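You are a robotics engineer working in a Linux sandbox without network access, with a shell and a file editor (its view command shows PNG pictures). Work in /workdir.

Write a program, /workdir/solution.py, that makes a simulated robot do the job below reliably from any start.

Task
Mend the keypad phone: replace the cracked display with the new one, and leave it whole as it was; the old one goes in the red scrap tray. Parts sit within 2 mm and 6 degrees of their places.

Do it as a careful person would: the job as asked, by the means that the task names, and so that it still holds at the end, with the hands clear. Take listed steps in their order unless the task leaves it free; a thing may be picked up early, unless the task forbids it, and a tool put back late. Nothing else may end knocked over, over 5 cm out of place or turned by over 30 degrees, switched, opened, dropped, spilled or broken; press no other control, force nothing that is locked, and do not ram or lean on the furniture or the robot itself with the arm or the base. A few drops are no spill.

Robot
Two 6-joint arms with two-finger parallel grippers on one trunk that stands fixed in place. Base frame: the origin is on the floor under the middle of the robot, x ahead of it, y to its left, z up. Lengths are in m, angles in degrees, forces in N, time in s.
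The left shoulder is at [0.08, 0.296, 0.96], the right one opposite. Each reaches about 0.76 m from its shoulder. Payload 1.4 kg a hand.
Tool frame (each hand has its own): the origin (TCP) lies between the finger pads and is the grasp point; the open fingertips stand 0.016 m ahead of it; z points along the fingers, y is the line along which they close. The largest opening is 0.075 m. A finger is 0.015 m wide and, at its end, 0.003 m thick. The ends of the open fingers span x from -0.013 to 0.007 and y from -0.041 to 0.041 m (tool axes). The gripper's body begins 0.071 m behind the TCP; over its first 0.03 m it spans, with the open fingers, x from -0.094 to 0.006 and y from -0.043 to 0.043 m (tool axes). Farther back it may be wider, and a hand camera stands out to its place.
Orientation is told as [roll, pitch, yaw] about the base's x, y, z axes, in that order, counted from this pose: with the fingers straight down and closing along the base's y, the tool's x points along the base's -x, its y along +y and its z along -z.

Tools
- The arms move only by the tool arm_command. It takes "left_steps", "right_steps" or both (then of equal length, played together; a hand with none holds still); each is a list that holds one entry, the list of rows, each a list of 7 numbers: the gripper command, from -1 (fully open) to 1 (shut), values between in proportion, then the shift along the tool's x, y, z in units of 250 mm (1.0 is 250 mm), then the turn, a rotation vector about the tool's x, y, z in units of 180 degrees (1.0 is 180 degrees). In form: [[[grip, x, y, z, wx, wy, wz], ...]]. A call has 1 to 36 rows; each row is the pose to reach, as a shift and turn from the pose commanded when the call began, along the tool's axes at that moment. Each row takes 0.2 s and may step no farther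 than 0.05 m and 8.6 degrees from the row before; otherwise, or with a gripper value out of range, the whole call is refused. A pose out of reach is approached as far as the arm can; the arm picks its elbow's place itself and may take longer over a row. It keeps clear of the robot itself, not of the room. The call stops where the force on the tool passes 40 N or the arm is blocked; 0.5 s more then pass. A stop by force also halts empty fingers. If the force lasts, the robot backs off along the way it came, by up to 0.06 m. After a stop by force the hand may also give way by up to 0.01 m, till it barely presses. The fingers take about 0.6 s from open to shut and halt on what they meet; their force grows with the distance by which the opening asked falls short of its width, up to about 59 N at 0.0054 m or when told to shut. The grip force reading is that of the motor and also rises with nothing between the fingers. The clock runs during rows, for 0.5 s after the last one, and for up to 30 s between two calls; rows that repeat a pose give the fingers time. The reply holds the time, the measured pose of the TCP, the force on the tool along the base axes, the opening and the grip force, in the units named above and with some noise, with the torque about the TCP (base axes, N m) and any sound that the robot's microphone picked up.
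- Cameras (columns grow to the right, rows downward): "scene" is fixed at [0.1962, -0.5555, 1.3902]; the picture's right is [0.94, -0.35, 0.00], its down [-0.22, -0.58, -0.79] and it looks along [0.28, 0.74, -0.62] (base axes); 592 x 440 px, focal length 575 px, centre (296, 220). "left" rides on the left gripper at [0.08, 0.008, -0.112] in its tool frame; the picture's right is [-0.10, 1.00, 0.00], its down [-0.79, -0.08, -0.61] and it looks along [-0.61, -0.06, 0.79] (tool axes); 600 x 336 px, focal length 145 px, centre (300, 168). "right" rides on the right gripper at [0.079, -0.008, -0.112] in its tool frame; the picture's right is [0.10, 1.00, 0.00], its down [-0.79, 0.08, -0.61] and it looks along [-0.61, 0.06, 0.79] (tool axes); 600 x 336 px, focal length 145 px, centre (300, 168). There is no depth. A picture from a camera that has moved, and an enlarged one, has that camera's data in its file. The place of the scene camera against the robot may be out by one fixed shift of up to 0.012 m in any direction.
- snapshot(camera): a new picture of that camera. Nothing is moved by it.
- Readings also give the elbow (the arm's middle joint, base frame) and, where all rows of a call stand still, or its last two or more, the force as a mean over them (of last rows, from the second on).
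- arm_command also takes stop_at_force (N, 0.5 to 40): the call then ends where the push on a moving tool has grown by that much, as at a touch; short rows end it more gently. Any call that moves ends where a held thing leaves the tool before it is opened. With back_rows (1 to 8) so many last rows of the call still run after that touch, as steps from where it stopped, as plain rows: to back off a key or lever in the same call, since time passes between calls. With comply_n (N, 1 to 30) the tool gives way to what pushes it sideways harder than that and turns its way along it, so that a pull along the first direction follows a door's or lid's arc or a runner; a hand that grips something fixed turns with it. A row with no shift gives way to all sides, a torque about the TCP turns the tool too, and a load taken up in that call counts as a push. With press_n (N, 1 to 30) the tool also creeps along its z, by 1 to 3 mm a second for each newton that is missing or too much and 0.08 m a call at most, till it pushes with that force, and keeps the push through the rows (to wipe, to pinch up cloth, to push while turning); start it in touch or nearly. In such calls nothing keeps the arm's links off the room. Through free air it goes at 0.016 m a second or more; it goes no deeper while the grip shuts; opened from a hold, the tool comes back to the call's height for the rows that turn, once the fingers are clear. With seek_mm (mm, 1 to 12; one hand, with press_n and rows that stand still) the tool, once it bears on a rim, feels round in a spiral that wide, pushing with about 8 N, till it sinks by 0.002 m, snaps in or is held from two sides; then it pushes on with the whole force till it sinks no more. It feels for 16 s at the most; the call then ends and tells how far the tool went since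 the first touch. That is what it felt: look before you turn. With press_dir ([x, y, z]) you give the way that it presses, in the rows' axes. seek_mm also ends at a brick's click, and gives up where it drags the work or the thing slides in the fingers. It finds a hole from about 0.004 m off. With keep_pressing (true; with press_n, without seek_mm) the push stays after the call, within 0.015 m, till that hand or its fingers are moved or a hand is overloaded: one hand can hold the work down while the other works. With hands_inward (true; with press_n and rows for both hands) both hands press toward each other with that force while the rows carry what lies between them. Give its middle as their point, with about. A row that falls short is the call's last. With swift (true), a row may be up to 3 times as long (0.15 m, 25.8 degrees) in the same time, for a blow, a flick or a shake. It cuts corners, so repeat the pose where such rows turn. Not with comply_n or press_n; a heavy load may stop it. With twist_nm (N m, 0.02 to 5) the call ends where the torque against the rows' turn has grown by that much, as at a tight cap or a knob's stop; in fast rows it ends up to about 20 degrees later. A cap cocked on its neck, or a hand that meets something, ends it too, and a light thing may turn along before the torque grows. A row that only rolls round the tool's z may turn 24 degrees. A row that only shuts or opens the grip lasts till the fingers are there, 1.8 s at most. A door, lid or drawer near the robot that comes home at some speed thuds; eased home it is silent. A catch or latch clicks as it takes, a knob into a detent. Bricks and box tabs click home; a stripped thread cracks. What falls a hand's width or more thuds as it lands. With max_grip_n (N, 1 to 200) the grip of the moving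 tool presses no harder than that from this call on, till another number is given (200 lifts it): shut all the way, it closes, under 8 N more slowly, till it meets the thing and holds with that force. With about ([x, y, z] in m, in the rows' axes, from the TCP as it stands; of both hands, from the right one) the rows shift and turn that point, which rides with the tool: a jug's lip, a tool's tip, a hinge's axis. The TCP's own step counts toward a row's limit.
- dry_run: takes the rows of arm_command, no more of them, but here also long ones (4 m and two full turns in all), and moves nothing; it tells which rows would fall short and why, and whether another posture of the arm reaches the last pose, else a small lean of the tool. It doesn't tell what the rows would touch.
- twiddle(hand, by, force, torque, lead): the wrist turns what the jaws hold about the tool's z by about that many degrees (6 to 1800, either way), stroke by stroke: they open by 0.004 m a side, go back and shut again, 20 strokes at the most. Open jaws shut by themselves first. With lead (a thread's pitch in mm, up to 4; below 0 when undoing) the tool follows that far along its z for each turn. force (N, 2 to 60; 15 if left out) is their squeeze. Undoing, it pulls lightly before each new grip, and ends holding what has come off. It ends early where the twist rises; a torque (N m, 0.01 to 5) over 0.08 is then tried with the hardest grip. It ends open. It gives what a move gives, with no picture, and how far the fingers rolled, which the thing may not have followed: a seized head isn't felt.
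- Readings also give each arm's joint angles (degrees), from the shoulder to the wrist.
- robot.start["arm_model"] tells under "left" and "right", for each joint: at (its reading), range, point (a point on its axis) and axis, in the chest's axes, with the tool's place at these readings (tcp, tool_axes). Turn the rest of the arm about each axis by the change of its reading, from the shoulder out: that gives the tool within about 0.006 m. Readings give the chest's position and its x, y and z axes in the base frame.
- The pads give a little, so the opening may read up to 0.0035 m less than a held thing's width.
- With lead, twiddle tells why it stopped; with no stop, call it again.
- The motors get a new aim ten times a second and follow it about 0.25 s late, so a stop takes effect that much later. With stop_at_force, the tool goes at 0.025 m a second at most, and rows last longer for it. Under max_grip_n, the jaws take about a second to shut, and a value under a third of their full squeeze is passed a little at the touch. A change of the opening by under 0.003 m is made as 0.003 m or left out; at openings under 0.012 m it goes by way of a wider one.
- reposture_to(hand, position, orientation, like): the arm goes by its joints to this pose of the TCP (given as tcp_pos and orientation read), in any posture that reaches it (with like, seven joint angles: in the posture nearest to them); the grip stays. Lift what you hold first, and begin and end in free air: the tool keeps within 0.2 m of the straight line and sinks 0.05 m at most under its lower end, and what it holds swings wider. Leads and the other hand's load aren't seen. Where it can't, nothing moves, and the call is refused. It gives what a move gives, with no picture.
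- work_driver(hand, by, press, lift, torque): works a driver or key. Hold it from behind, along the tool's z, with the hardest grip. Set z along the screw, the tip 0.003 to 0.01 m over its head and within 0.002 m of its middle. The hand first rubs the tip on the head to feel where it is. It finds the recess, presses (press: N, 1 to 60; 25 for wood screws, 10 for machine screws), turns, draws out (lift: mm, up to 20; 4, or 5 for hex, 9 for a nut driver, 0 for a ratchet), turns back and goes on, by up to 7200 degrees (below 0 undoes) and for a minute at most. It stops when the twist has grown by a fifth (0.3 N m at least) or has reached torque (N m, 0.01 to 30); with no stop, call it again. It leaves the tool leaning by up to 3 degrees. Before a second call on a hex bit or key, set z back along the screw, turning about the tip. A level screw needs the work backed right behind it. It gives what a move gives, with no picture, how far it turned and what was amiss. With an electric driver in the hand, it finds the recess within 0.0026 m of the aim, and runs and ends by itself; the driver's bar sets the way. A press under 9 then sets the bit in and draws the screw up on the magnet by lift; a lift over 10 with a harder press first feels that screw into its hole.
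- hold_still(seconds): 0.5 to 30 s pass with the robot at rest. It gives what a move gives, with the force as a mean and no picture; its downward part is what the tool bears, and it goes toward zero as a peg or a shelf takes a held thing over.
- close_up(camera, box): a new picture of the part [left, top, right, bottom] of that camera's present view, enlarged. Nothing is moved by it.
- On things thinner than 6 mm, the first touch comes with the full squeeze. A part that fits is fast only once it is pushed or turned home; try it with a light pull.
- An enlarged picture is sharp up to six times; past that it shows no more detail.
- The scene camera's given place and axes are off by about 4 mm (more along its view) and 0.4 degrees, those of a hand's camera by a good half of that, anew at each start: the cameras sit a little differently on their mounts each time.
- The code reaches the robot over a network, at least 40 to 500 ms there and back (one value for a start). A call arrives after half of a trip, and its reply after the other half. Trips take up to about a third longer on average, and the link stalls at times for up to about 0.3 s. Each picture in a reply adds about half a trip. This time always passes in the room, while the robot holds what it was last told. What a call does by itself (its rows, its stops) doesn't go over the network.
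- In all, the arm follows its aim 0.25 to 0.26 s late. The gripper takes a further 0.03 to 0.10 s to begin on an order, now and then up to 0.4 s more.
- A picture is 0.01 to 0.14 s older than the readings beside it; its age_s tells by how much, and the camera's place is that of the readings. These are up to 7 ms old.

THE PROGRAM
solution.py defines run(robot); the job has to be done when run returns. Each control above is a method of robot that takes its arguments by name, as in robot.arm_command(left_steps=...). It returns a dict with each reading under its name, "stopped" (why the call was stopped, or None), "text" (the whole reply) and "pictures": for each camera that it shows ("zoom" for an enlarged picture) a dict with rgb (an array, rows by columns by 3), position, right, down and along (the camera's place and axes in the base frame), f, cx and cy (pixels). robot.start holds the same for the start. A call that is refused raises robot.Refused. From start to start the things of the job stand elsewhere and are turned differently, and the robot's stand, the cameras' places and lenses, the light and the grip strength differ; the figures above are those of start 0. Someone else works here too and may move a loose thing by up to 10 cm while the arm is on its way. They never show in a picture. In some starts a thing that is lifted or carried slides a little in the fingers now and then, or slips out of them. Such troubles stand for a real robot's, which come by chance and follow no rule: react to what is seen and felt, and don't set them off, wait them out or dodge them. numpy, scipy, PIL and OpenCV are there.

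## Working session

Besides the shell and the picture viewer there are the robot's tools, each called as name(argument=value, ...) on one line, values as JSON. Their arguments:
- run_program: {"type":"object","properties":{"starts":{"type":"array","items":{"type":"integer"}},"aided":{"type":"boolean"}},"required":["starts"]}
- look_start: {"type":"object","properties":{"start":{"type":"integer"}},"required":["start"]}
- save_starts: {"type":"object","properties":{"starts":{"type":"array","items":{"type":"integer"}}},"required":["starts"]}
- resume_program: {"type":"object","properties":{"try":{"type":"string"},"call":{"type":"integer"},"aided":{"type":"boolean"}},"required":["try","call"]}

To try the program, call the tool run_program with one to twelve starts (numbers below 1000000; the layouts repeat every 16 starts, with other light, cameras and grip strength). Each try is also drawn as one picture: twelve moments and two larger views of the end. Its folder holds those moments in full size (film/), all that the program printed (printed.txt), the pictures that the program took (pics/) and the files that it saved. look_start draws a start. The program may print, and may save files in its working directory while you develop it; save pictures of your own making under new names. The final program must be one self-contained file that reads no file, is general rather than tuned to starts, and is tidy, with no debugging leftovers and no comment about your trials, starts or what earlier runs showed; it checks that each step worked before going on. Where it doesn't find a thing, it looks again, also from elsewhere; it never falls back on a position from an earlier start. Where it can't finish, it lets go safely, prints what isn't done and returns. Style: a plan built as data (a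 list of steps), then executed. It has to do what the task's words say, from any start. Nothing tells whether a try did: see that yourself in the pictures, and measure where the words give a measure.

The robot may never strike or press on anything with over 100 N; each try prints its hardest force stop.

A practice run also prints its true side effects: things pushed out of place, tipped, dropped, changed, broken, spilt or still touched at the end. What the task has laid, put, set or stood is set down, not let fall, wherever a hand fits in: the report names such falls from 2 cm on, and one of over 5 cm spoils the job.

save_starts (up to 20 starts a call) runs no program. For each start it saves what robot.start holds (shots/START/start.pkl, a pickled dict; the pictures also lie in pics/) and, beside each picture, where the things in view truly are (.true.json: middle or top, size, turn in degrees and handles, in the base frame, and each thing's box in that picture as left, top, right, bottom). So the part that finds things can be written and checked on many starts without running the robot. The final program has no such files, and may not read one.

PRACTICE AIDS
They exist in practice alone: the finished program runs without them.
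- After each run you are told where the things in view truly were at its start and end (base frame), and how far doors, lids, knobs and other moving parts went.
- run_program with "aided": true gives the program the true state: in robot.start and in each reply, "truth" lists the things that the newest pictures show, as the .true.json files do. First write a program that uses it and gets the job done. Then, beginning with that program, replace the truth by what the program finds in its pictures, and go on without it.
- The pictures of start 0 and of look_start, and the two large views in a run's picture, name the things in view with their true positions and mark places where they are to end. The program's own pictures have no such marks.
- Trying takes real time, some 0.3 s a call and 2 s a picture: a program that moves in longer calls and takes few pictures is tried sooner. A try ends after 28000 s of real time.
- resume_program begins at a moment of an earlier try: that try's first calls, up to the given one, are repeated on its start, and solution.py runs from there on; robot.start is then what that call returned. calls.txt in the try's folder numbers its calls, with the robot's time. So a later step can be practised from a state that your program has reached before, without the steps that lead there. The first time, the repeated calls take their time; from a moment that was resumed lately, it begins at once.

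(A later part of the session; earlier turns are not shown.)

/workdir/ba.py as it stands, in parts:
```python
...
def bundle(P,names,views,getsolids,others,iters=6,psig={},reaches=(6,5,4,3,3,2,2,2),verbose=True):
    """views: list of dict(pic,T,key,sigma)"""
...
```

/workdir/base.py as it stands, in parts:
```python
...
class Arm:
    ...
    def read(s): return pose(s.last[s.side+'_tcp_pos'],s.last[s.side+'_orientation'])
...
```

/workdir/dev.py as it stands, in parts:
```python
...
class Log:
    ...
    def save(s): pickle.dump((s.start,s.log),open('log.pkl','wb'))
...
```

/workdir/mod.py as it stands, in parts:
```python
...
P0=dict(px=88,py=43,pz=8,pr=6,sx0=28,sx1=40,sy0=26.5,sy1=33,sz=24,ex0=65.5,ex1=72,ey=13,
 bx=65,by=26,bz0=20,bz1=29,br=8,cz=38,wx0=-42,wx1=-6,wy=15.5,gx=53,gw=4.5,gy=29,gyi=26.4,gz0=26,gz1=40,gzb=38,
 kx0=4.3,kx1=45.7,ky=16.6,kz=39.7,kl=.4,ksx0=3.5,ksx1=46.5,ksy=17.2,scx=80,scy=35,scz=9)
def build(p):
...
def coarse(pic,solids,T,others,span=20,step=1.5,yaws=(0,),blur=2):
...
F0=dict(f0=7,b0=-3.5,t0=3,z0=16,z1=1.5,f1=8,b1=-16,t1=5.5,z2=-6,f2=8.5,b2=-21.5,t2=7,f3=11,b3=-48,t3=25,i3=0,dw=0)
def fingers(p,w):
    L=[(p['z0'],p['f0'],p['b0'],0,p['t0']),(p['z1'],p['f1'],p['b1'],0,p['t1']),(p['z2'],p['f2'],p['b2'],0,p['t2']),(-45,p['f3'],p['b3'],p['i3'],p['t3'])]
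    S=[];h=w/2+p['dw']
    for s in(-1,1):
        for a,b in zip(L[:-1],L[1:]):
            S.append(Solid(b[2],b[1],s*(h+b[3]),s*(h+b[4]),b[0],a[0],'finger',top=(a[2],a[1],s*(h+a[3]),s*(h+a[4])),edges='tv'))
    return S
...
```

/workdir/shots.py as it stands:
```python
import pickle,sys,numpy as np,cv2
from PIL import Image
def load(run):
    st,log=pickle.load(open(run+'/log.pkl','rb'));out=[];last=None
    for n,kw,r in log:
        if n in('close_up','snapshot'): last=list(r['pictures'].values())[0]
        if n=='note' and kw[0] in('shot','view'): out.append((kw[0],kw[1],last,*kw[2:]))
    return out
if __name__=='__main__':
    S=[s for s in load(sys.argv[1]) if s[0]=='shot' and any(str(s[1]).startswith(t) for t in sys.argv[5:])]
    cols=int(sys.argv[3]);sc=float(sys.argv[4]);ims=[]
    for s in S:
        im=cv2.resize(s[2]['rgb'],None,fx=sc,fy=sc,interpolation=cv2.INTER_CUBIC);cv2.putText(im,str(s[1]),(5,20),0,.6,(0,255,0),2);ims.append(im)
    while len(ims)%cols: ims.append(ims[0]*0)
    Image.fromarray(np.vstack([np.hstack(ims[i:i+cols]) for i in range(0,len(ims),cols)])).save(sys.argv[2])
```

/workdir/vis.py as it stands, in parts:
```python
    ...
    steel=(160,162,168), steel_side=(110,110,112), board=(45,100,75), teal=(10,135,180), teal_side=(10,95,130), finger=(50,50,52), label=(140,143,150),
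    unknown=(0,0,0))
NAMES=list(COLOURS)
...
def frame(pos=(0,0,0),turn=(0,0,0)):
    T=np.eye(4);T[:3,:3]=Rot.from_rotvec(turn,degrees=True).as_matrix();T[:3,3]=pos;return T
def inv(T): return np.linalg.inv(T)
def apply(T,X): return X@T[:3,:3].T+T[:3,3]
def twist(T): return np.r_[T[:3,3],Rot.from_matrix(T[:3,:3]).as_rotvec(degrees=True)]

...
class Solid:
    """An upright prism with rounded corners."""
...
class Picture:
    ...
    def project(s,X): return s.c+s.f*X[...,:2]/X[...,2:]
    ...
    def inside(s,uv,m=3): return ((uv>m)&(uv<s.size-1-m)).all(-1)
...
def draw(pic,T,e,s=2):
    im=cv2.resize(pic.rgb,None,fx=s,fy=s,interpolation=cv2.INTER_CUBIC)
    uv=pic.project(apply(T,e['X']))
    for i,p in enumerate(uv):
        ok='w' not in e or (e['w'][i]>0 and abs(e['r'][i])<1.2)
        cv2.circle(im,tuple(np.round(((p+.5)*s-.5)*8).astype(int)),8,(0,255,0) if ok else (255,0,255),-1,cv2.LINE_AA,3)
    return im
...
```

View /workdir/m.png

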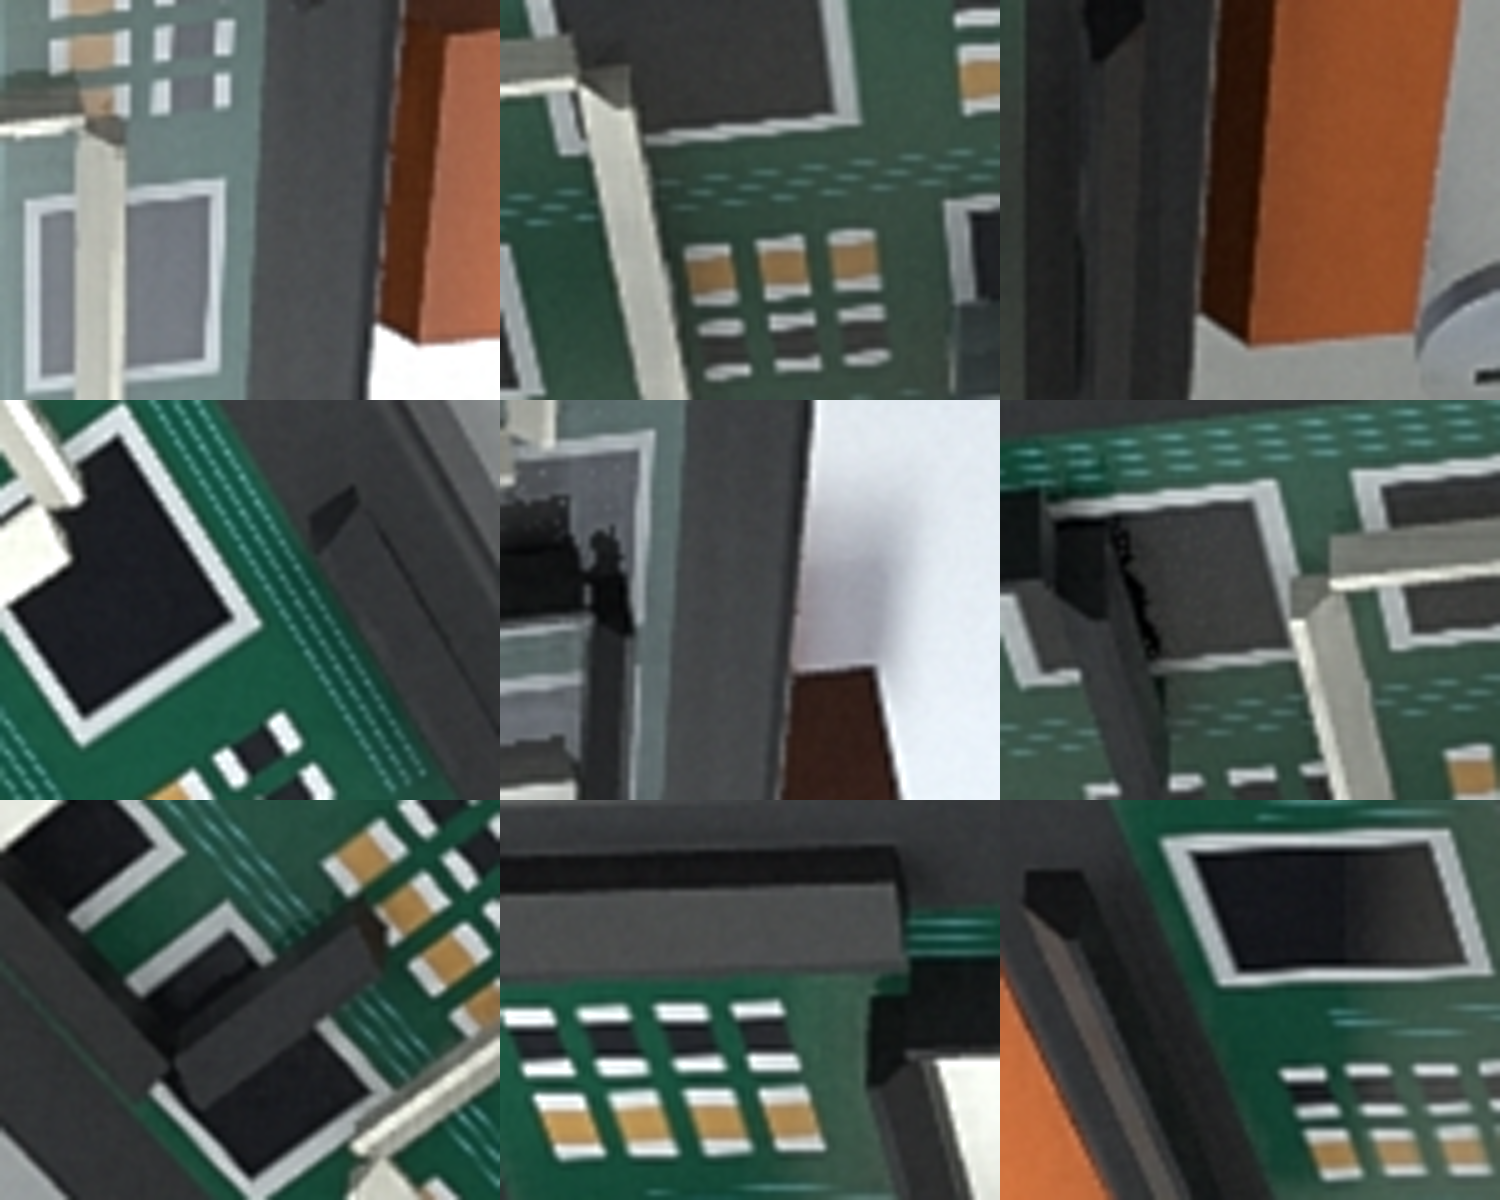

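```bash
cd /workdir
cat > ortho.py <<'E'
from shots import *
from vis import *
def ortho(p,T,z,x0,x1,y0,y1,s=8,grid=5):
    pic=Picture(p);x,y=np.meshgrid(np.arange(x0,x1,1/s),np.arange(y1,y0,-1/s))
    uv=pic.project(apply(T,np.stack([x,y,0*x+z],-1))).astype(np.float32)
    im=cv2.remap(pic.rgb,uv[...,0],uv[...,1],cv2.INTER_CUBIC)
    for gx in range(int(np.ceil(x0/grid))*grid,int(x1),grid):
        for gy in range(int(np.ceil(y0/grid))*grid,int(y1),grid):
            cv2.circle(im,(int((gx-x0)*s),int((y1-gy)*s)),2 if gx%10==0 and gy%10==0 else 1,(255,0,255),-1)
        if gx%10==0: cv2.putText(im,str(gx),(int((gx-x0)*s)-10,12),0,.45,(255,255,0),1)
    for gy in range(int(np.ceil(y0/10))*10,int(y1),10): cv2.putText(im,str(gy),(2,int((y1-gy)*s)+4),0,.45,(255,255,0),1)
    return im
E
python3 - <<'E'
from ortho import *
A=[s for s in load('runs/022_start2') if s[0]=='shot']
S=[s for s in A if s[1]=='bare'];O=[s for s in A if s[1]=='open'];N=[s for s in A if s[1]=='nokey']
r1=np.hstack([ortho(S[0][2],S[0][3],29,-70,0,-30,30,10),ortho(S[10][2],S[10][3],29,0,70,-30,30,10)])
r2=np.hstack([ortho(S[7][2],S[7][3],29,-50,20,-30,30,10),ortho(N[2][2],N[2][3],30,-30,40,-30,30,10)])
Image.fromarray(np.vstack([r1,r2])).save('m.png')
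E
```

```text
(no output)
```

View /workdir/m.png

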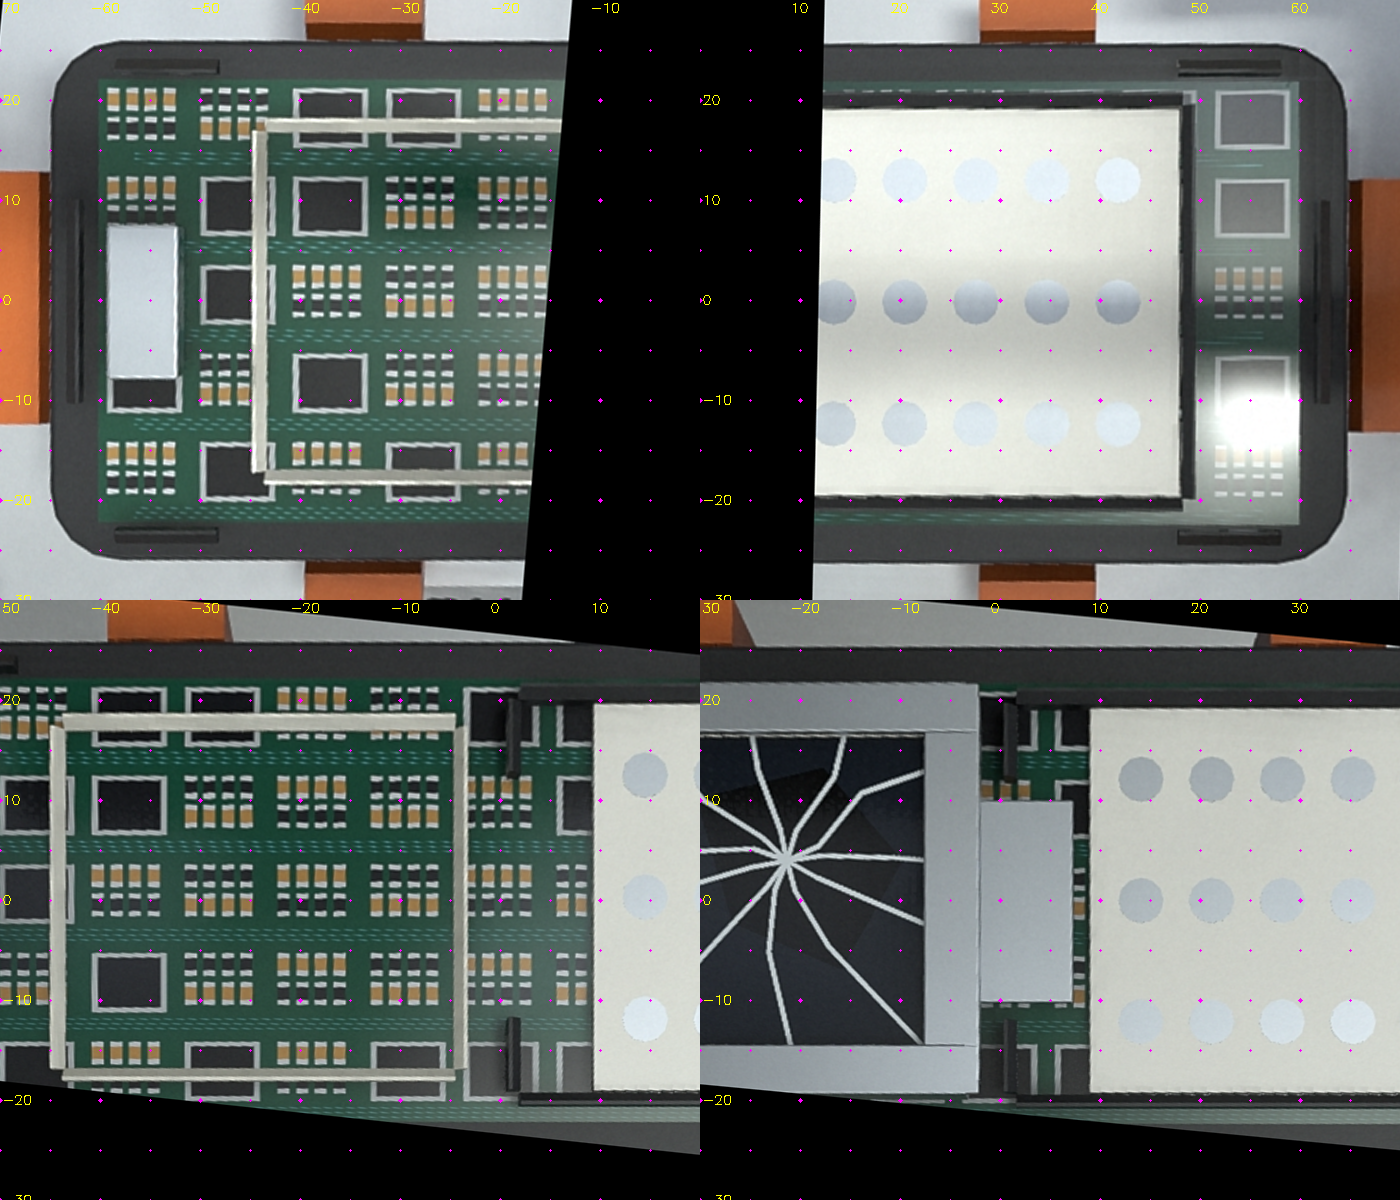

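```bash
cd /workdir && python3 - <<'E'
from shots import *
from vis import *
A=[s for s in load('runs/022_start2') if s[0]=='shot']
for t in ['bare','open','nokey']:
    pass
def col(s,pts):
    pic=Picture(s[2]);uv=pic.project(apply(s[3],np.array(pts,float)))
    return [tuple(int(c) for c in pic.rgb[int(v)-1:int(v)+2,int(u)-1:int(u)+2].reshape(-1,3).mean(0)) if pic.inside(np.array([u,v])) else None for u,v in uv]
for s in A:
    if s[1]=='bare': print(col(s,[(-51,-3,29),(-24,4.5,29),(-30,17.4,30.5),(-30,24,29),(-55,0,32),(30,6,30),(30,20,31),(-60,35,8)]))
print([ (i,s[1]) for i,s in enumerate(A)])
E
python3 shots.py runs/022_start2 m.png 3 0.9 held grip
```

```text
[(51, 74, 66), (76, 102, 91), (189, 191, 179), (71, 75, 75), (204, 215, 221), None, None, (212, 221, 226)]
[(153, 164, 179), (135, 156, 154), (190, 194, 184), (80, 82, 84), (171, 182, 196), None, None, None]
[(51, 84, 75), (93, 128, 116), (223, 227, 215), (71, 74, 74), (210, 221, 226), None, None, (187, 193, 192)]
[(115, 122, 123), (168, 162, 146), (43, 72, 63), (153, 156, 149), (135, 140, 141), None, None, (63, 67, 62)]
[(48, 91, 82), (34, 95, 72), (241, 243, 230), (63, 64, 67), (153, 159, 164), None, None, (29, 32, 33)]
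[None, (51, 90, 73), (191, 193, 184), (63, 66, 67), None, None, None, None]
[None, (75, 93, 86), (148, 150, 142), (39, 42, 45), None, None, None, None]
[(43, 67, 62), (27, 65, 52), (169, 171, 162), (44, 46, 46), (126, 133, 139), (213, 216, 209), (44, 46, 47), (103, 107, 107)]
[None, (64, 84, 72), (161, 163, 155), (43, 44, 45), None, (227, 231, 225), (48, 50, 48), (63, 76, 68)]
[None, (22, 71, 54), (190, 192, 180), (44, 46, 48), None, None, None, None]
[None, None, None, None, None, (238, 242, 232), (51, 53, 54), None]
[None, None, None, None, None, (189, 191, 187), (37, 39, 40), None]
[None, None, None, None, None, (219, 223, 214), (47, 48, 49), None]
[None, None, None, None, None, (211, 214, 205), (59, 61, 61), None]
[None, None, None, None, None, (224, 228, 218), (50, 52, 52), None]
[(0, 'hand'), (1, 'grip g1'), (2, 'held g1'), (3, 'under g1'), (4, 'under g1'), (5, 'zunder g1'), (6, 'park g1'), (7, 'park g1'), (8, 'hand'), (9, 'grip g2'), (10, 'held g2'), (11, 'park g2'), (12, 'park g2'), (13, 'hand'), (14, 'grip cover'), (15, 'held cover'), (16, 'under cover'), (17, 'under cover'), (18, 'zunder cover'), (19, 'park cover'), (20, 'park cover'), (21, 'open'), (22, 'open'), (23, 'open'), (24, 'open'), (25, 'open'), (26, 'hand'), (27, 'grip keypad'), (28, 'held keypad'), (29, 'under keypad'), (30, 'under keypad'), (31, 'zunder keypad'), (32, 'park keypad'), (33, 'park keypad'), (34, 'nokey'), (35, 'nokey'), (36, 'nokey'), (37, 'nokey'), (38, 'nokey'), (39, 'hand'), (40, 'grip retainer'), (41, 'held retainer'), (42, 'under retainer'), (43, 'under retainer'), (44, 'zunder retainer'), (45, 'park retainer'), (46, 'park retainer'), (47, 'hand'), (48, 'grip display'), (49, 'held display'), (50, 'park display'), (51, 'park display'), (52, 'bare'), (53, 'bare'), (54, 'bare'), (55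, 'bare'), (56, 'bare'), (57, 'bare'), (58, 'bare'), (59, 'bare'), (60, 'bare'), (61, 'bare'), (62, 'bare'), (63, 'bare'), (64, 'bare'), (65, 'bare'), (66, 'bare')]
```

View /workdir/m.png

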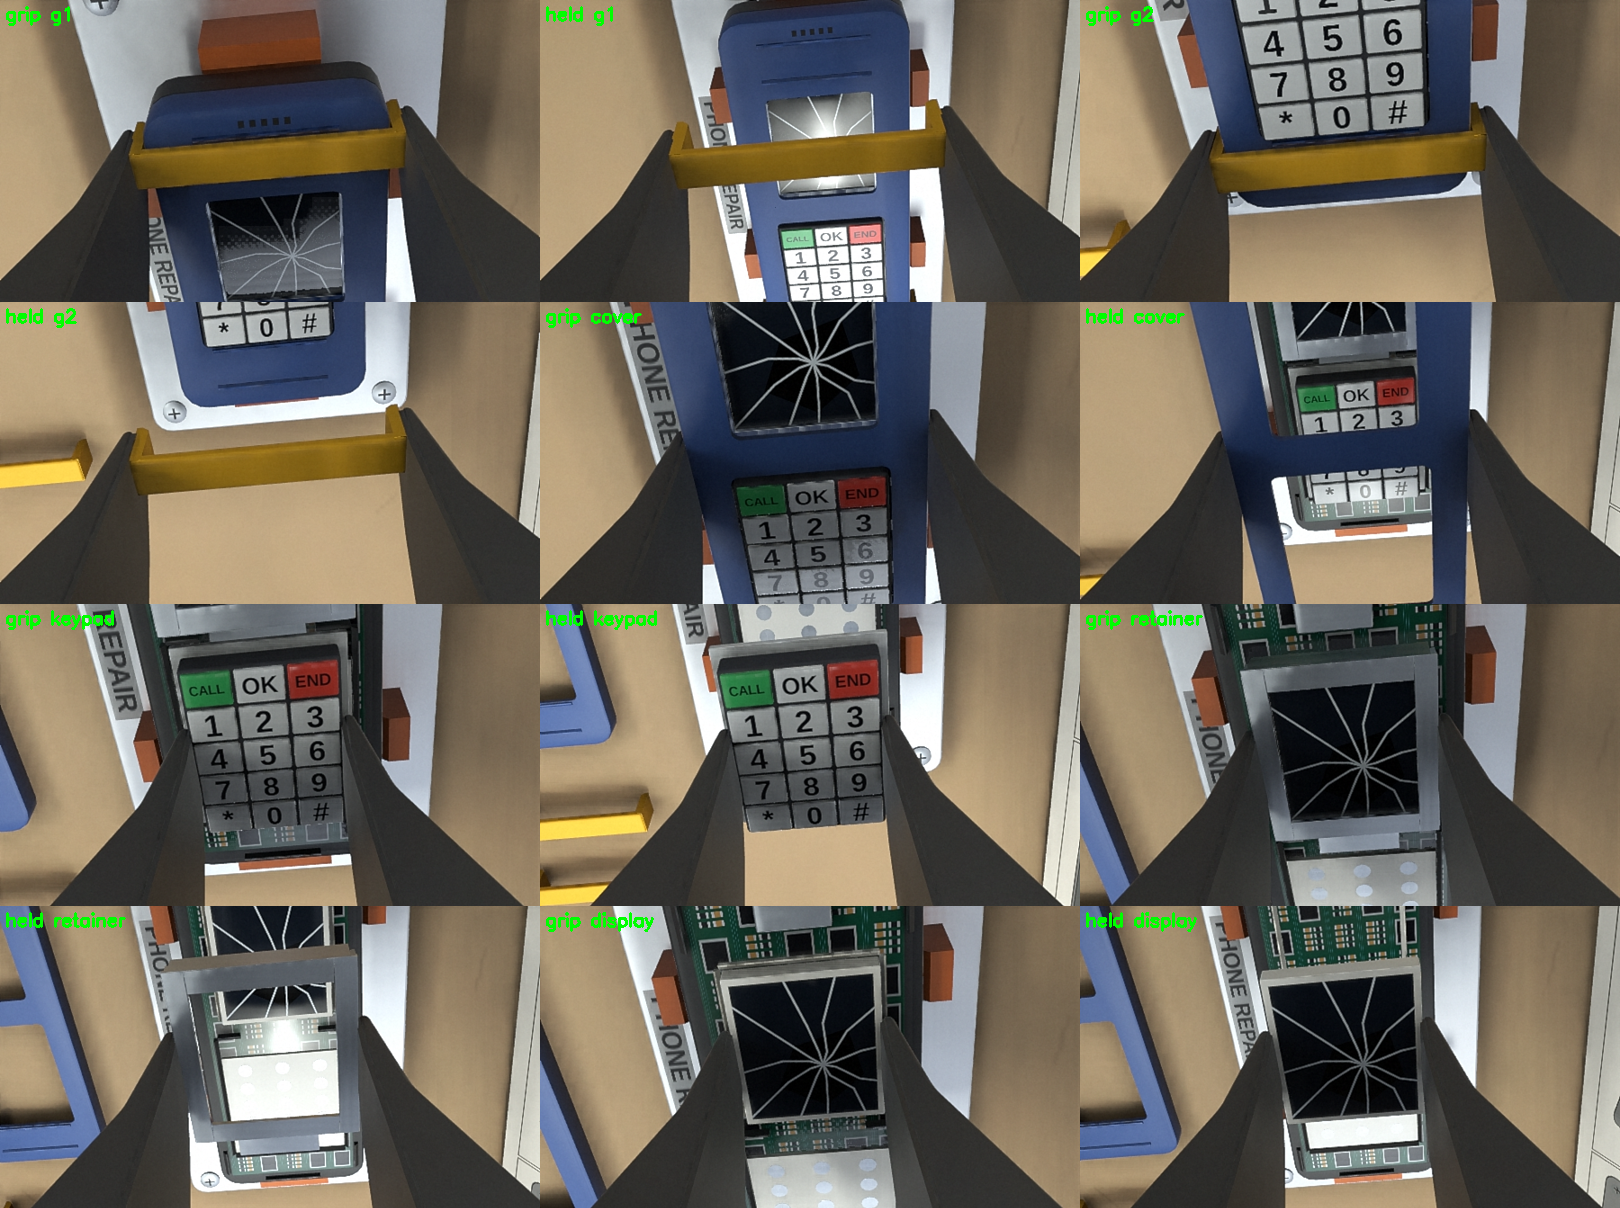

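```bash
cd /workdir && python3 - <<'E'
s=open('vis.py').read()
s=s.replace("    unknown=(0,0,0))","    pcb=(60,105,85), ivory=(215,217,205), metal=(135,143,155), flange=(150,153,157), unknown=(0,0,0))")
open('vis.py','w').write(s)
E
cat > mod2.py <<'E'
from mod import *
Q0=dict(P0,pcx=60,pcy=22,fx=19.4,fy=16.9,ft=1.1,fh=2,fb=.4,fb2=.3,shx0=9,shx1=48,shy=19,shz=30,kfx=23.4,kfy=19.4,kft=1.2,kfh=3,epx0=-58,epx1=-51,epy=7,epz=33,
  dx=19,dy=16.5,dz=5,dgx=17.5,dgy=15,rx=21.8,ry=19.4,rz=6,rwx=16.5,rwy=14,rt=.8,tx=31,ty=10,tz=1,
  flx=23,fly=19,flz=1,kbx=21.4,kby=17.4,kbz=9.8,kkx=20.4,kky=16.35,kl=.5,
  cx=65,cy=26,cr=7,cz1=6.5,cz2=8,cb=1,w0=-41.3,w1=-6.7,wy=15,v0=3,v1=47,vy=18,ct=1.5,
  gw=4.5,gy=28.95,gyi=26.2,gh=13.7,gb=2,glw=4.5)
def build2(p):
    g=type('G',(),p);M=build(p)
    B=[Solid(-g.pcx,g.pcx,-g.pcy,g.pcy,28,29.02,'pcb',edges='t'),Solid(g.shx0,g.shx1,-g.shy,g.shy,29,g.shz,'ivory',edges='t'),Solid(g.epx0,g.epx1,-g.epy,g.epy,29,g.epz,'plate',side='unknown',edges='t')]
    for s in(-1,1):
        B.append(Solid(-24-g.fx,-24+g.fx,s*g.fy,s*(g.fy+g.ft),29,29+g.fh,'ivory',top=(-24-g.fx,-24+g.fx,s*(g.fy+g.fb),s*(g.fy+g.ft-g.fb2)),edges='tb'))
        B.append(Solid(-24+s*g.fx,-24+s*(g.fx+g.ft),-g.fy,g.fy,29,29+g.fh,'ivory',top=(-24+s*(g.fx+g.fb),-24+s*(g.fx+g.ft-g.fb2),-g.fy,g.fy),edges='tb'))
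        B.append(Solid(25-g.kfx,25+g.kfx,s*g.kfy,s*(g.kfy+g.kft),29,29+g.kfh,'black',top=(25-g.kfx,25+g.kfx,s*(g.kfy+g.kft-.2),s*(g.kfy+g.kft)),edges='tb'))
    B.append(Solid(25+g.kfx,25+g.kfx+g.kft,-g.kfy,g.kfy,29,29+g.kfh,'black',top=(25+g.kfx+g.kft-.2,25+g.kfx+g.kft,-g.kfy,g.kfy),edges='tb'))
    M['inside']=B
    M['display']=[Solid(-g.dx,g.dx,-g.dy,g.dy,0,g.dz,'ivory'),Solid(-g.dgx,g.dgx,-g.dgy,g.dgy,g.dz-.1,g.dz+.02,'glass',edges='t')]
    R=[Solid(g.rx,g.tx,-g.ty,g.ty,0,g.tz,'metal',side='unknown',edges='t')]
    for s in(-1,1):
        R+=[Solid(-g.rx,g.rx,s*g.rwy,s*g.ry,g.rz-g.rt,g.rz,'metal',edges='t'),Solid(s*g.rwx,s*g.rx,-g.rwy,g.rwy,g.rz-g.rt,g.rz,'metal',edges='t'),
            Solid(-g.rx,g.rx,s*(g.ry-1),s*g.ry,0,g.rz-g.rt,'unknown',edges=''),Solid(s*(g.rx-1),s*g.rx,-g.ry,g.ry,0,g.rz-g.rt,'unknown',edges='')]
    M['retainer']=R
    K=[Solid(-g.flx,g.flx,-g.fly,g.fly,0,g.flz,'flange'),Solid(-g.kbx,g.kbx,-g.kby,g.kby,g.flz,g.kbz-.02,'black')]
    xs=np.linspace(-g.kkx-g.kl,g.kkx+g.kl,6);ys=np.linspace(-g.kky-g.kl,g.kky+g.kl,4)
    for i in range(5):
        for j in range(3):
            K.append(Solid(xs[i]+g.kl,xs[i+1]-g.kl,ys[j]+g.kl,ys[j+1]-g.kl,g.kbz-.02,g.kbz,{(0,0):'green',(0,2):'red'}.get((i,j),'white'),edges='t'))
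    M['keypad']=K
    C=[];z0,z1,z2,b=0,g.cz1,g.cz2,g.cb
    for s,w in((-1,g.w0),(1,g.v1)):
        r=[g.cr,0,0,g.cr] if s>0 else [0,g.cr,g.cr,0]
        C+=[Solid(w+s*2,s*g.cx,-g.cy,g.cy,0,z1,'blue',r,side='blue'),Solid(w,s*g.cx,-g.cy,g.cy,z1,z2,'blue',r,side='blue',top=(w,s*(g.cx-b),b-g.cy,g.cy-b))]
        C+=[Solid(g.w0-2,g.v1+2,s*(g.cy-2),s*g.cy,0,z1,'blue',side='blue')]
        for x0,x1,y in((g.w0,g.w1,g.wy),(g.v0,g.v1,g.vy)):
            C.append(Solid(x0,x1,s*y,s*g.cy,z1,z2,'blue',side='blue',top=(x0,x1,s*y,s*(g.cy-b))))
    C.append(Solid(g.w1,g.v0,-g.cy,g.cy,z1,z2,'blue',side='blue',top=(g.w1,g.v0,b-g.cy,g.cy-b)))
    M['cover']=C
    M['guard']=[Solid(-g.gw,g.gw,-g.gy,g.gy,g.gh-g.gb,g.gh,'yellow',side='yellow')]+[Solid(-g.glw,g.glw,s*g.gyi,s*g.gy,0,g.gh-g.gb,'yellow',side='yellow') for s in(-1,1)]
    return M
SEAT=dict(display=(-24,0,29),retainer=(-24,0,29),keypad=(25,0,30),cover=(0,0,29),g1=(-53,0,26.3),g2=(53,0,26.3))
E
cat > b2.py <<'E'
from mod2 import *
from ba import bundle
from shots import load
from PIL import Image
import sys
L=load('runs/022_start2');A=[s for s in L if s[0]=='shot']
def V(s,key,T=np.eye(4)): return dict(pic=Picture(s[2]),T=s[3]@T,key=key,eye=s[4],w=s[5],J=s[3])
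def sheet(views,f='m.png',cols=3,s=1):
    ims=[draw(v['pic'],v['T'],v['e'],s) for v in views]
    while len(ims)%cols: ims.append(ims[0]*0)
    Image.fromarray(np.vstack([np.hstack(ims[i:i+cols]) for i in range(0,len(ims),cols)])).save(f)
M0=build2(Q0)
if __name__=='__main__':
    views=[V(s,'bare') for s in A if s[1]=='bare']
    P=bundle(Q0,'pcx pcy fx fy ft fh fb fb2 shx0 shx1 shy shz kfx kfy kft kfh epx0 epx1 epy epz bx by bz0 bz1 sy1 sz ex1 ey sx0 sx1'.split(),views,lambda P,k:(lambda M:M['jig']+M['inside'])(build2(P)),lambda P,v:[(M0['table'],None),(fingers(F0,v['w']),inv(v['eye']))],iters=8,psig=dict(fb=.3,fb2=.3,bz1=.02))
    for v in views: print(twist(inv(v['J'])@v['T']).round(2),round(v['q'],2))
E
time python3 b2.py
```

```text
6 [0.714 0.915]
5 [0.842 0.575]
4 [0.861 0.455]
3 [0.88  0.359]
3 [0.874 0.363]
2 [0.884 0.283]
2 [0.882 0.28 ]
2 [0.882 0.281]
pcx=60.28(0.04), pcy=22.18(0.02), fx=19.33(0.03), fy=16.84(0.02), ft=1.19(0.02), fh=1.65(0.06), fb=0.30(0.04), fb2=-0.13(0.03), shx0=9.13(0.05), shx1=48.19(0.05), shy=19.12(0.03), shz=30.66(0.06), kfx=23.12(0.09), kfy=19.12(0.08), kft=1.46(0.08), kfh=3.13(0.06), epx0=-58.65(0.06), epx1=-51.70(0.06), epy=7.39(0.06), epz=32.61(0.12), bx=65.07(0.04), by=25.99(0.02), bz0=20.60(0.18), bz1=28.98(0.02), sy1=33.52(0.03), sz=23.84(0.05), ex1=72.57(0.04), ey=13.06(0.04), sx0=28.00(0.04), sx1=40.08(0.05)
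[ 0.01 -0.03 -0.23  0.12 -0.02 -0.07] 0.93
[ 0.41  0.02 -0.36 -0.03  0.01  0.13] 0.88
[-0.05 -0.17 -0.07 -0.07  0.3   0.06] 0.87
[ 1.02 -1.68  1.63 -0.    0.03  0.29] 0.55
[-0.11  0.08 -0.28 -0.61  0.1  -0.04] 0.95
[-0.15 -0.02 -0.13 -0.25 -0.2  -0.08] 0.95
[ 0.46  0.01 -0.07 -0.29 -0.19  0.1 ] 0.96
[-0.11 -0.36  0.02 -0.67  0.11 -0.03] 0.98
[ 0.05  0.08  0.07  0.33 -0.05  0.04] 0.85
[-0.33  0.1  -0.46 -0.44  0.25  0.03] 0.85
[-0.25 -0.47 -0.23 -0.43 -0.32 -0.03] 0.9
[ 0.24 -0.06 -0.18 -0.21 -0.35  0.13] 0.9
[-0.26 -0.59  0.6  -0.97 -0.2  -0.11] 0.91
[ 0.06 -0.23  0.13 -0.27  0.07  0.11] 0.94
[-0.19  0.04 -0.4  -0.48 -0.06 -0.1 ] 0.82
real	0m6.280s
user	0m5.856s
sys	0m0.306s
```

```bash
cd /workdir && cat >> mod2.py <<'E'
Q0.update(pcx=60.2,pcy=22.15,fx=19.35,fy=16.85,ft=1.15,fh=1.8,fb=.4,fb2=0,shx0=9.1,shx1=48.2,shy=19.1,shz=30.5,kfx=23.3,kfy=19.3,kft=1.3,kfh=3.1,epx0=-58.6,epx1=-51.6,epy=7.4,epz=32.6,bx=65,by=26,sy1=33.45,sz=23.8,ex1=72.5)
E
cat > b3.py <<'E'
from b2 import *
import sys
park=dict(g1=(100,-100),g2=(135,-100),cover=(0,-100),keypad=(-135,0),retainer=(-194,0),display=(-256,0))
names=dict(display='dx dy dz dgx dgy',retainer='rx ry rz rwx rwy tx ty tz',keypad='flx fly flz kbx kby kbz kkx kky kl',cover='cx cy cz1 cz2 cb w0 w1 wy v0 v1 vy',guard='gw gy gyi gh gb glw')
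fix=dict(display=dict(dx=.02),retainer=dict(ry=.03),keypad=dict(kkx=.02),cover=dict(cy=.03),guard=dict(gy=.03))
under=dict(g1=['cover','keypad','retainer','display'],g2=['cover','keypad','retainer','display'],cover=['keypad','retainer','display'],keypad=['retainer','display'],retainer=['display'],display=[])
allv=[]
for part in names:
    views=[]
    for n in (('g1','g2') if part=='guard' else (part,)):
        for s in A:
            if s[1]=='park '+n:
                v=V(s,part,frame((*park[n],0)));v['under']=[]
                v['T']=coarse(v['pic'],M0[part],v['T'],[(M0['table'],v['J'])],span=16,step=1,yaws=(-3,0,3))[1];views.append(v)
            if s[1]=='grip '+n or (part in('keypad','retainer') and s[1]=='open') or (part=='retainer' and s[1]=='nokey'):
                v=V(s,part,frame(SEAT[n]));v['under']=under[n];v['prior']=v['T'].copy();v['sigma']=(.5,.5,.3,.5,.5,.5);views.append(v)
    oth=lambda P,v:[(M0['table']+M0['jig']+M0['inside'],v['J']),(fingers(F0,v['w']),inv(v['eye']))]+[(M0[u],v['J']@frame(SEAT[u])) for u in v['under']]
    P=bundle(Q0,names[part].split(),views,lambda P,k:build2(P)[k],oth,iters=8,psig=fix[part],verbose=False)
    for v in views: print(part,twist(inv(v['J'])@v['T']).round(2),round(v['q'],2))
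    allv+=views[:3] if part!='retainer' else views[4:6]+views[-4:]
sheet(allv,s=1)
E
time python3 b3.py
```

```text
dx=19.00(0.02), dy=16.56(0.08), dz=4.91(0.21), dgx=17.58(0.06), dgy=15.04(0.06)
display [-23.31   0.51  29.11  -0.03   0.05   0.03] 0.96
display [-2.5838e+02 -6.7000e-01 -1.6100e+00 -5.5000e-01  6.7000e-01 -1.3000e-01] 0.98
display [-2.5747e+02 -2.5000e-01 -3.0700e+00 -9.4000e-01  9.0000e-02  2.0000e-02] 1.0
rx=21.98(0.11), ry=19.47(0.03), rz=7.56(0.18), rwx=16.83(0.11), rwy=15.15(0.08), tx=31.09(0.13), ty=9.92(0.05), tz=2.19(0.24)
retainer [-23.9   -0.4   29.23  -0.07  -0.09  -0.11] 0.92
retainer [-25.16  -0.09  29.13  -0.1    0.33   0.07] 0.74
retainer [-2.390e+01 -3.300e-01  2.904e+01  8.000e-02 -1.000e-02 -6.000e-02] 0.84
retainer [-2.394e+01 -6.200e-01  2.875e+01  2.500e-01 -1.000e-02 -5.000e-02] 0.53
retainer [-2.364e+01 -1.000e-01  2.879e+01 -2.000e-01  2.400e-01 -2.000e-02] 0.85
retainer [-23.89  -0.09  29.12  -0.04  -0.09   0.  ] 0.9
retainer [-24.54  -0.12  29.09  -0.03  -0.49   0.08] 0.99
retainer [-23.92  -0.28  29.01   0.07   0.1   -0.08] 0.99
retainer [-24.41  -0.07  28.94   0.1   -0.14   0.53] 0.56
retainer [-2.352e+01 -2.700e-01  2.882e+01  2.000e-02  2.600e-01 -2.000e-02] 0.93
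retainer [-24.38   0.04  29.13  -0.05  -0.17  -0.12] 0.96
retainer [-2.0103e+02  1.8100e+00 -7.0000e-01  3.5000e-01  4.1000e-01  1.8000e-01] 0.09
retainer [-1.9955e+02  1.0400e+00 -2.7000e+00 -2.7000e-01  9.0000e-02  9.0000e-02] 0.42
flx=22.89(0.08), fly=19.30(0.05), flz=0.80(0.22), kbx=20.87(0.04), kby=16.82(0.04), kbz=9.95(0.18), kkx=20.40(0.02), kky=16.24(0.03), kl=0.44(0.01)
keypad [24.8  -0.53 30.03 -0.26  0.05 -0.08] 0.96
keypad [ 2.510e+01 -2.000e-02  3.027e+01 -6.000e-02  0.000e+00  1.100e-01] 0.82
keypad [25.08 -0.14 29.93  0.65  0.2   0.06] 0.98
keypad [25.04  0.15 29.95  0.11  0.04  0.06] 0.91
keypad [ 2.505e+01 -1.000e-02  2.987e+01  1.600e-01 -2.700e-01 -1.000e-01] 0.86
keypad [25.41 -0.36 30.    0.22 -0.33  0.09] 0.64
keypad [-135.65   -1.39   -1.51   -0.36    0.15    0.35] 0.99
keypad [-1.3521e+02 -9.8000e-01 -1.9300e+00 -2.0000e-02  2.5000e-01  6.0000e-01] 0.9
cx=65.87(1.35), cy=26.00(0.03), cz1=6.93(1.10), cz2=8.57(1.09), cb=0.22(0.24), w0=-41.30(2.00), w1=-6.59(0.72), wy=15.65(0.16), v0=2.77(0.78), v1=47.00(2.00), vy=17.90(0.18)
cover [ 5.000e-02  2.000e-02  2.902e+01 -2.000e-02 -1.000e-01 -2.000e-02] 0.85
cover [ 1.3600e+00 -1.0076e+02  7.4000e-01 -9.0000e-02 -1.9000e-01 -1.1000e-01] 0.98
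cover [  2.76 -96.95  -1.62   0.58   0.16   0.22] 0.88
gw=4.32(0.10), gy=28.95(0.03), gyi=26.21(0.23), gh=13.99(0.27), gb=2.16(0.37), glw=4.50(0.09)
guard [-5.300e+01 -4.000e-02  2.632e+01 -1.000e-02 -7.000e-02  0.000e+00] 0.97
guard [100.32 -99.33   0.85   0.59  -1.03   0.59] 0.86
guard [100.75 -97.98   1.79   1.03  -0.12   1.08] 0.95
guard [ 5.297e+01 -2.000e-02  2.630e+01 -1.100e-01 -2.000e-02  1.600e-01] 0.97
guard [132.9  -99.73   2.37   0.6    1.75   1.31] 0.92
guard [ 1.3576e+02 -9.8950e+01  1.7200e+00  8.8000e-01 -6.0000e-02  1.3100e+00] 0.91
real	0m10.339s
user	0m9.815s
sys	0m0.260s
```

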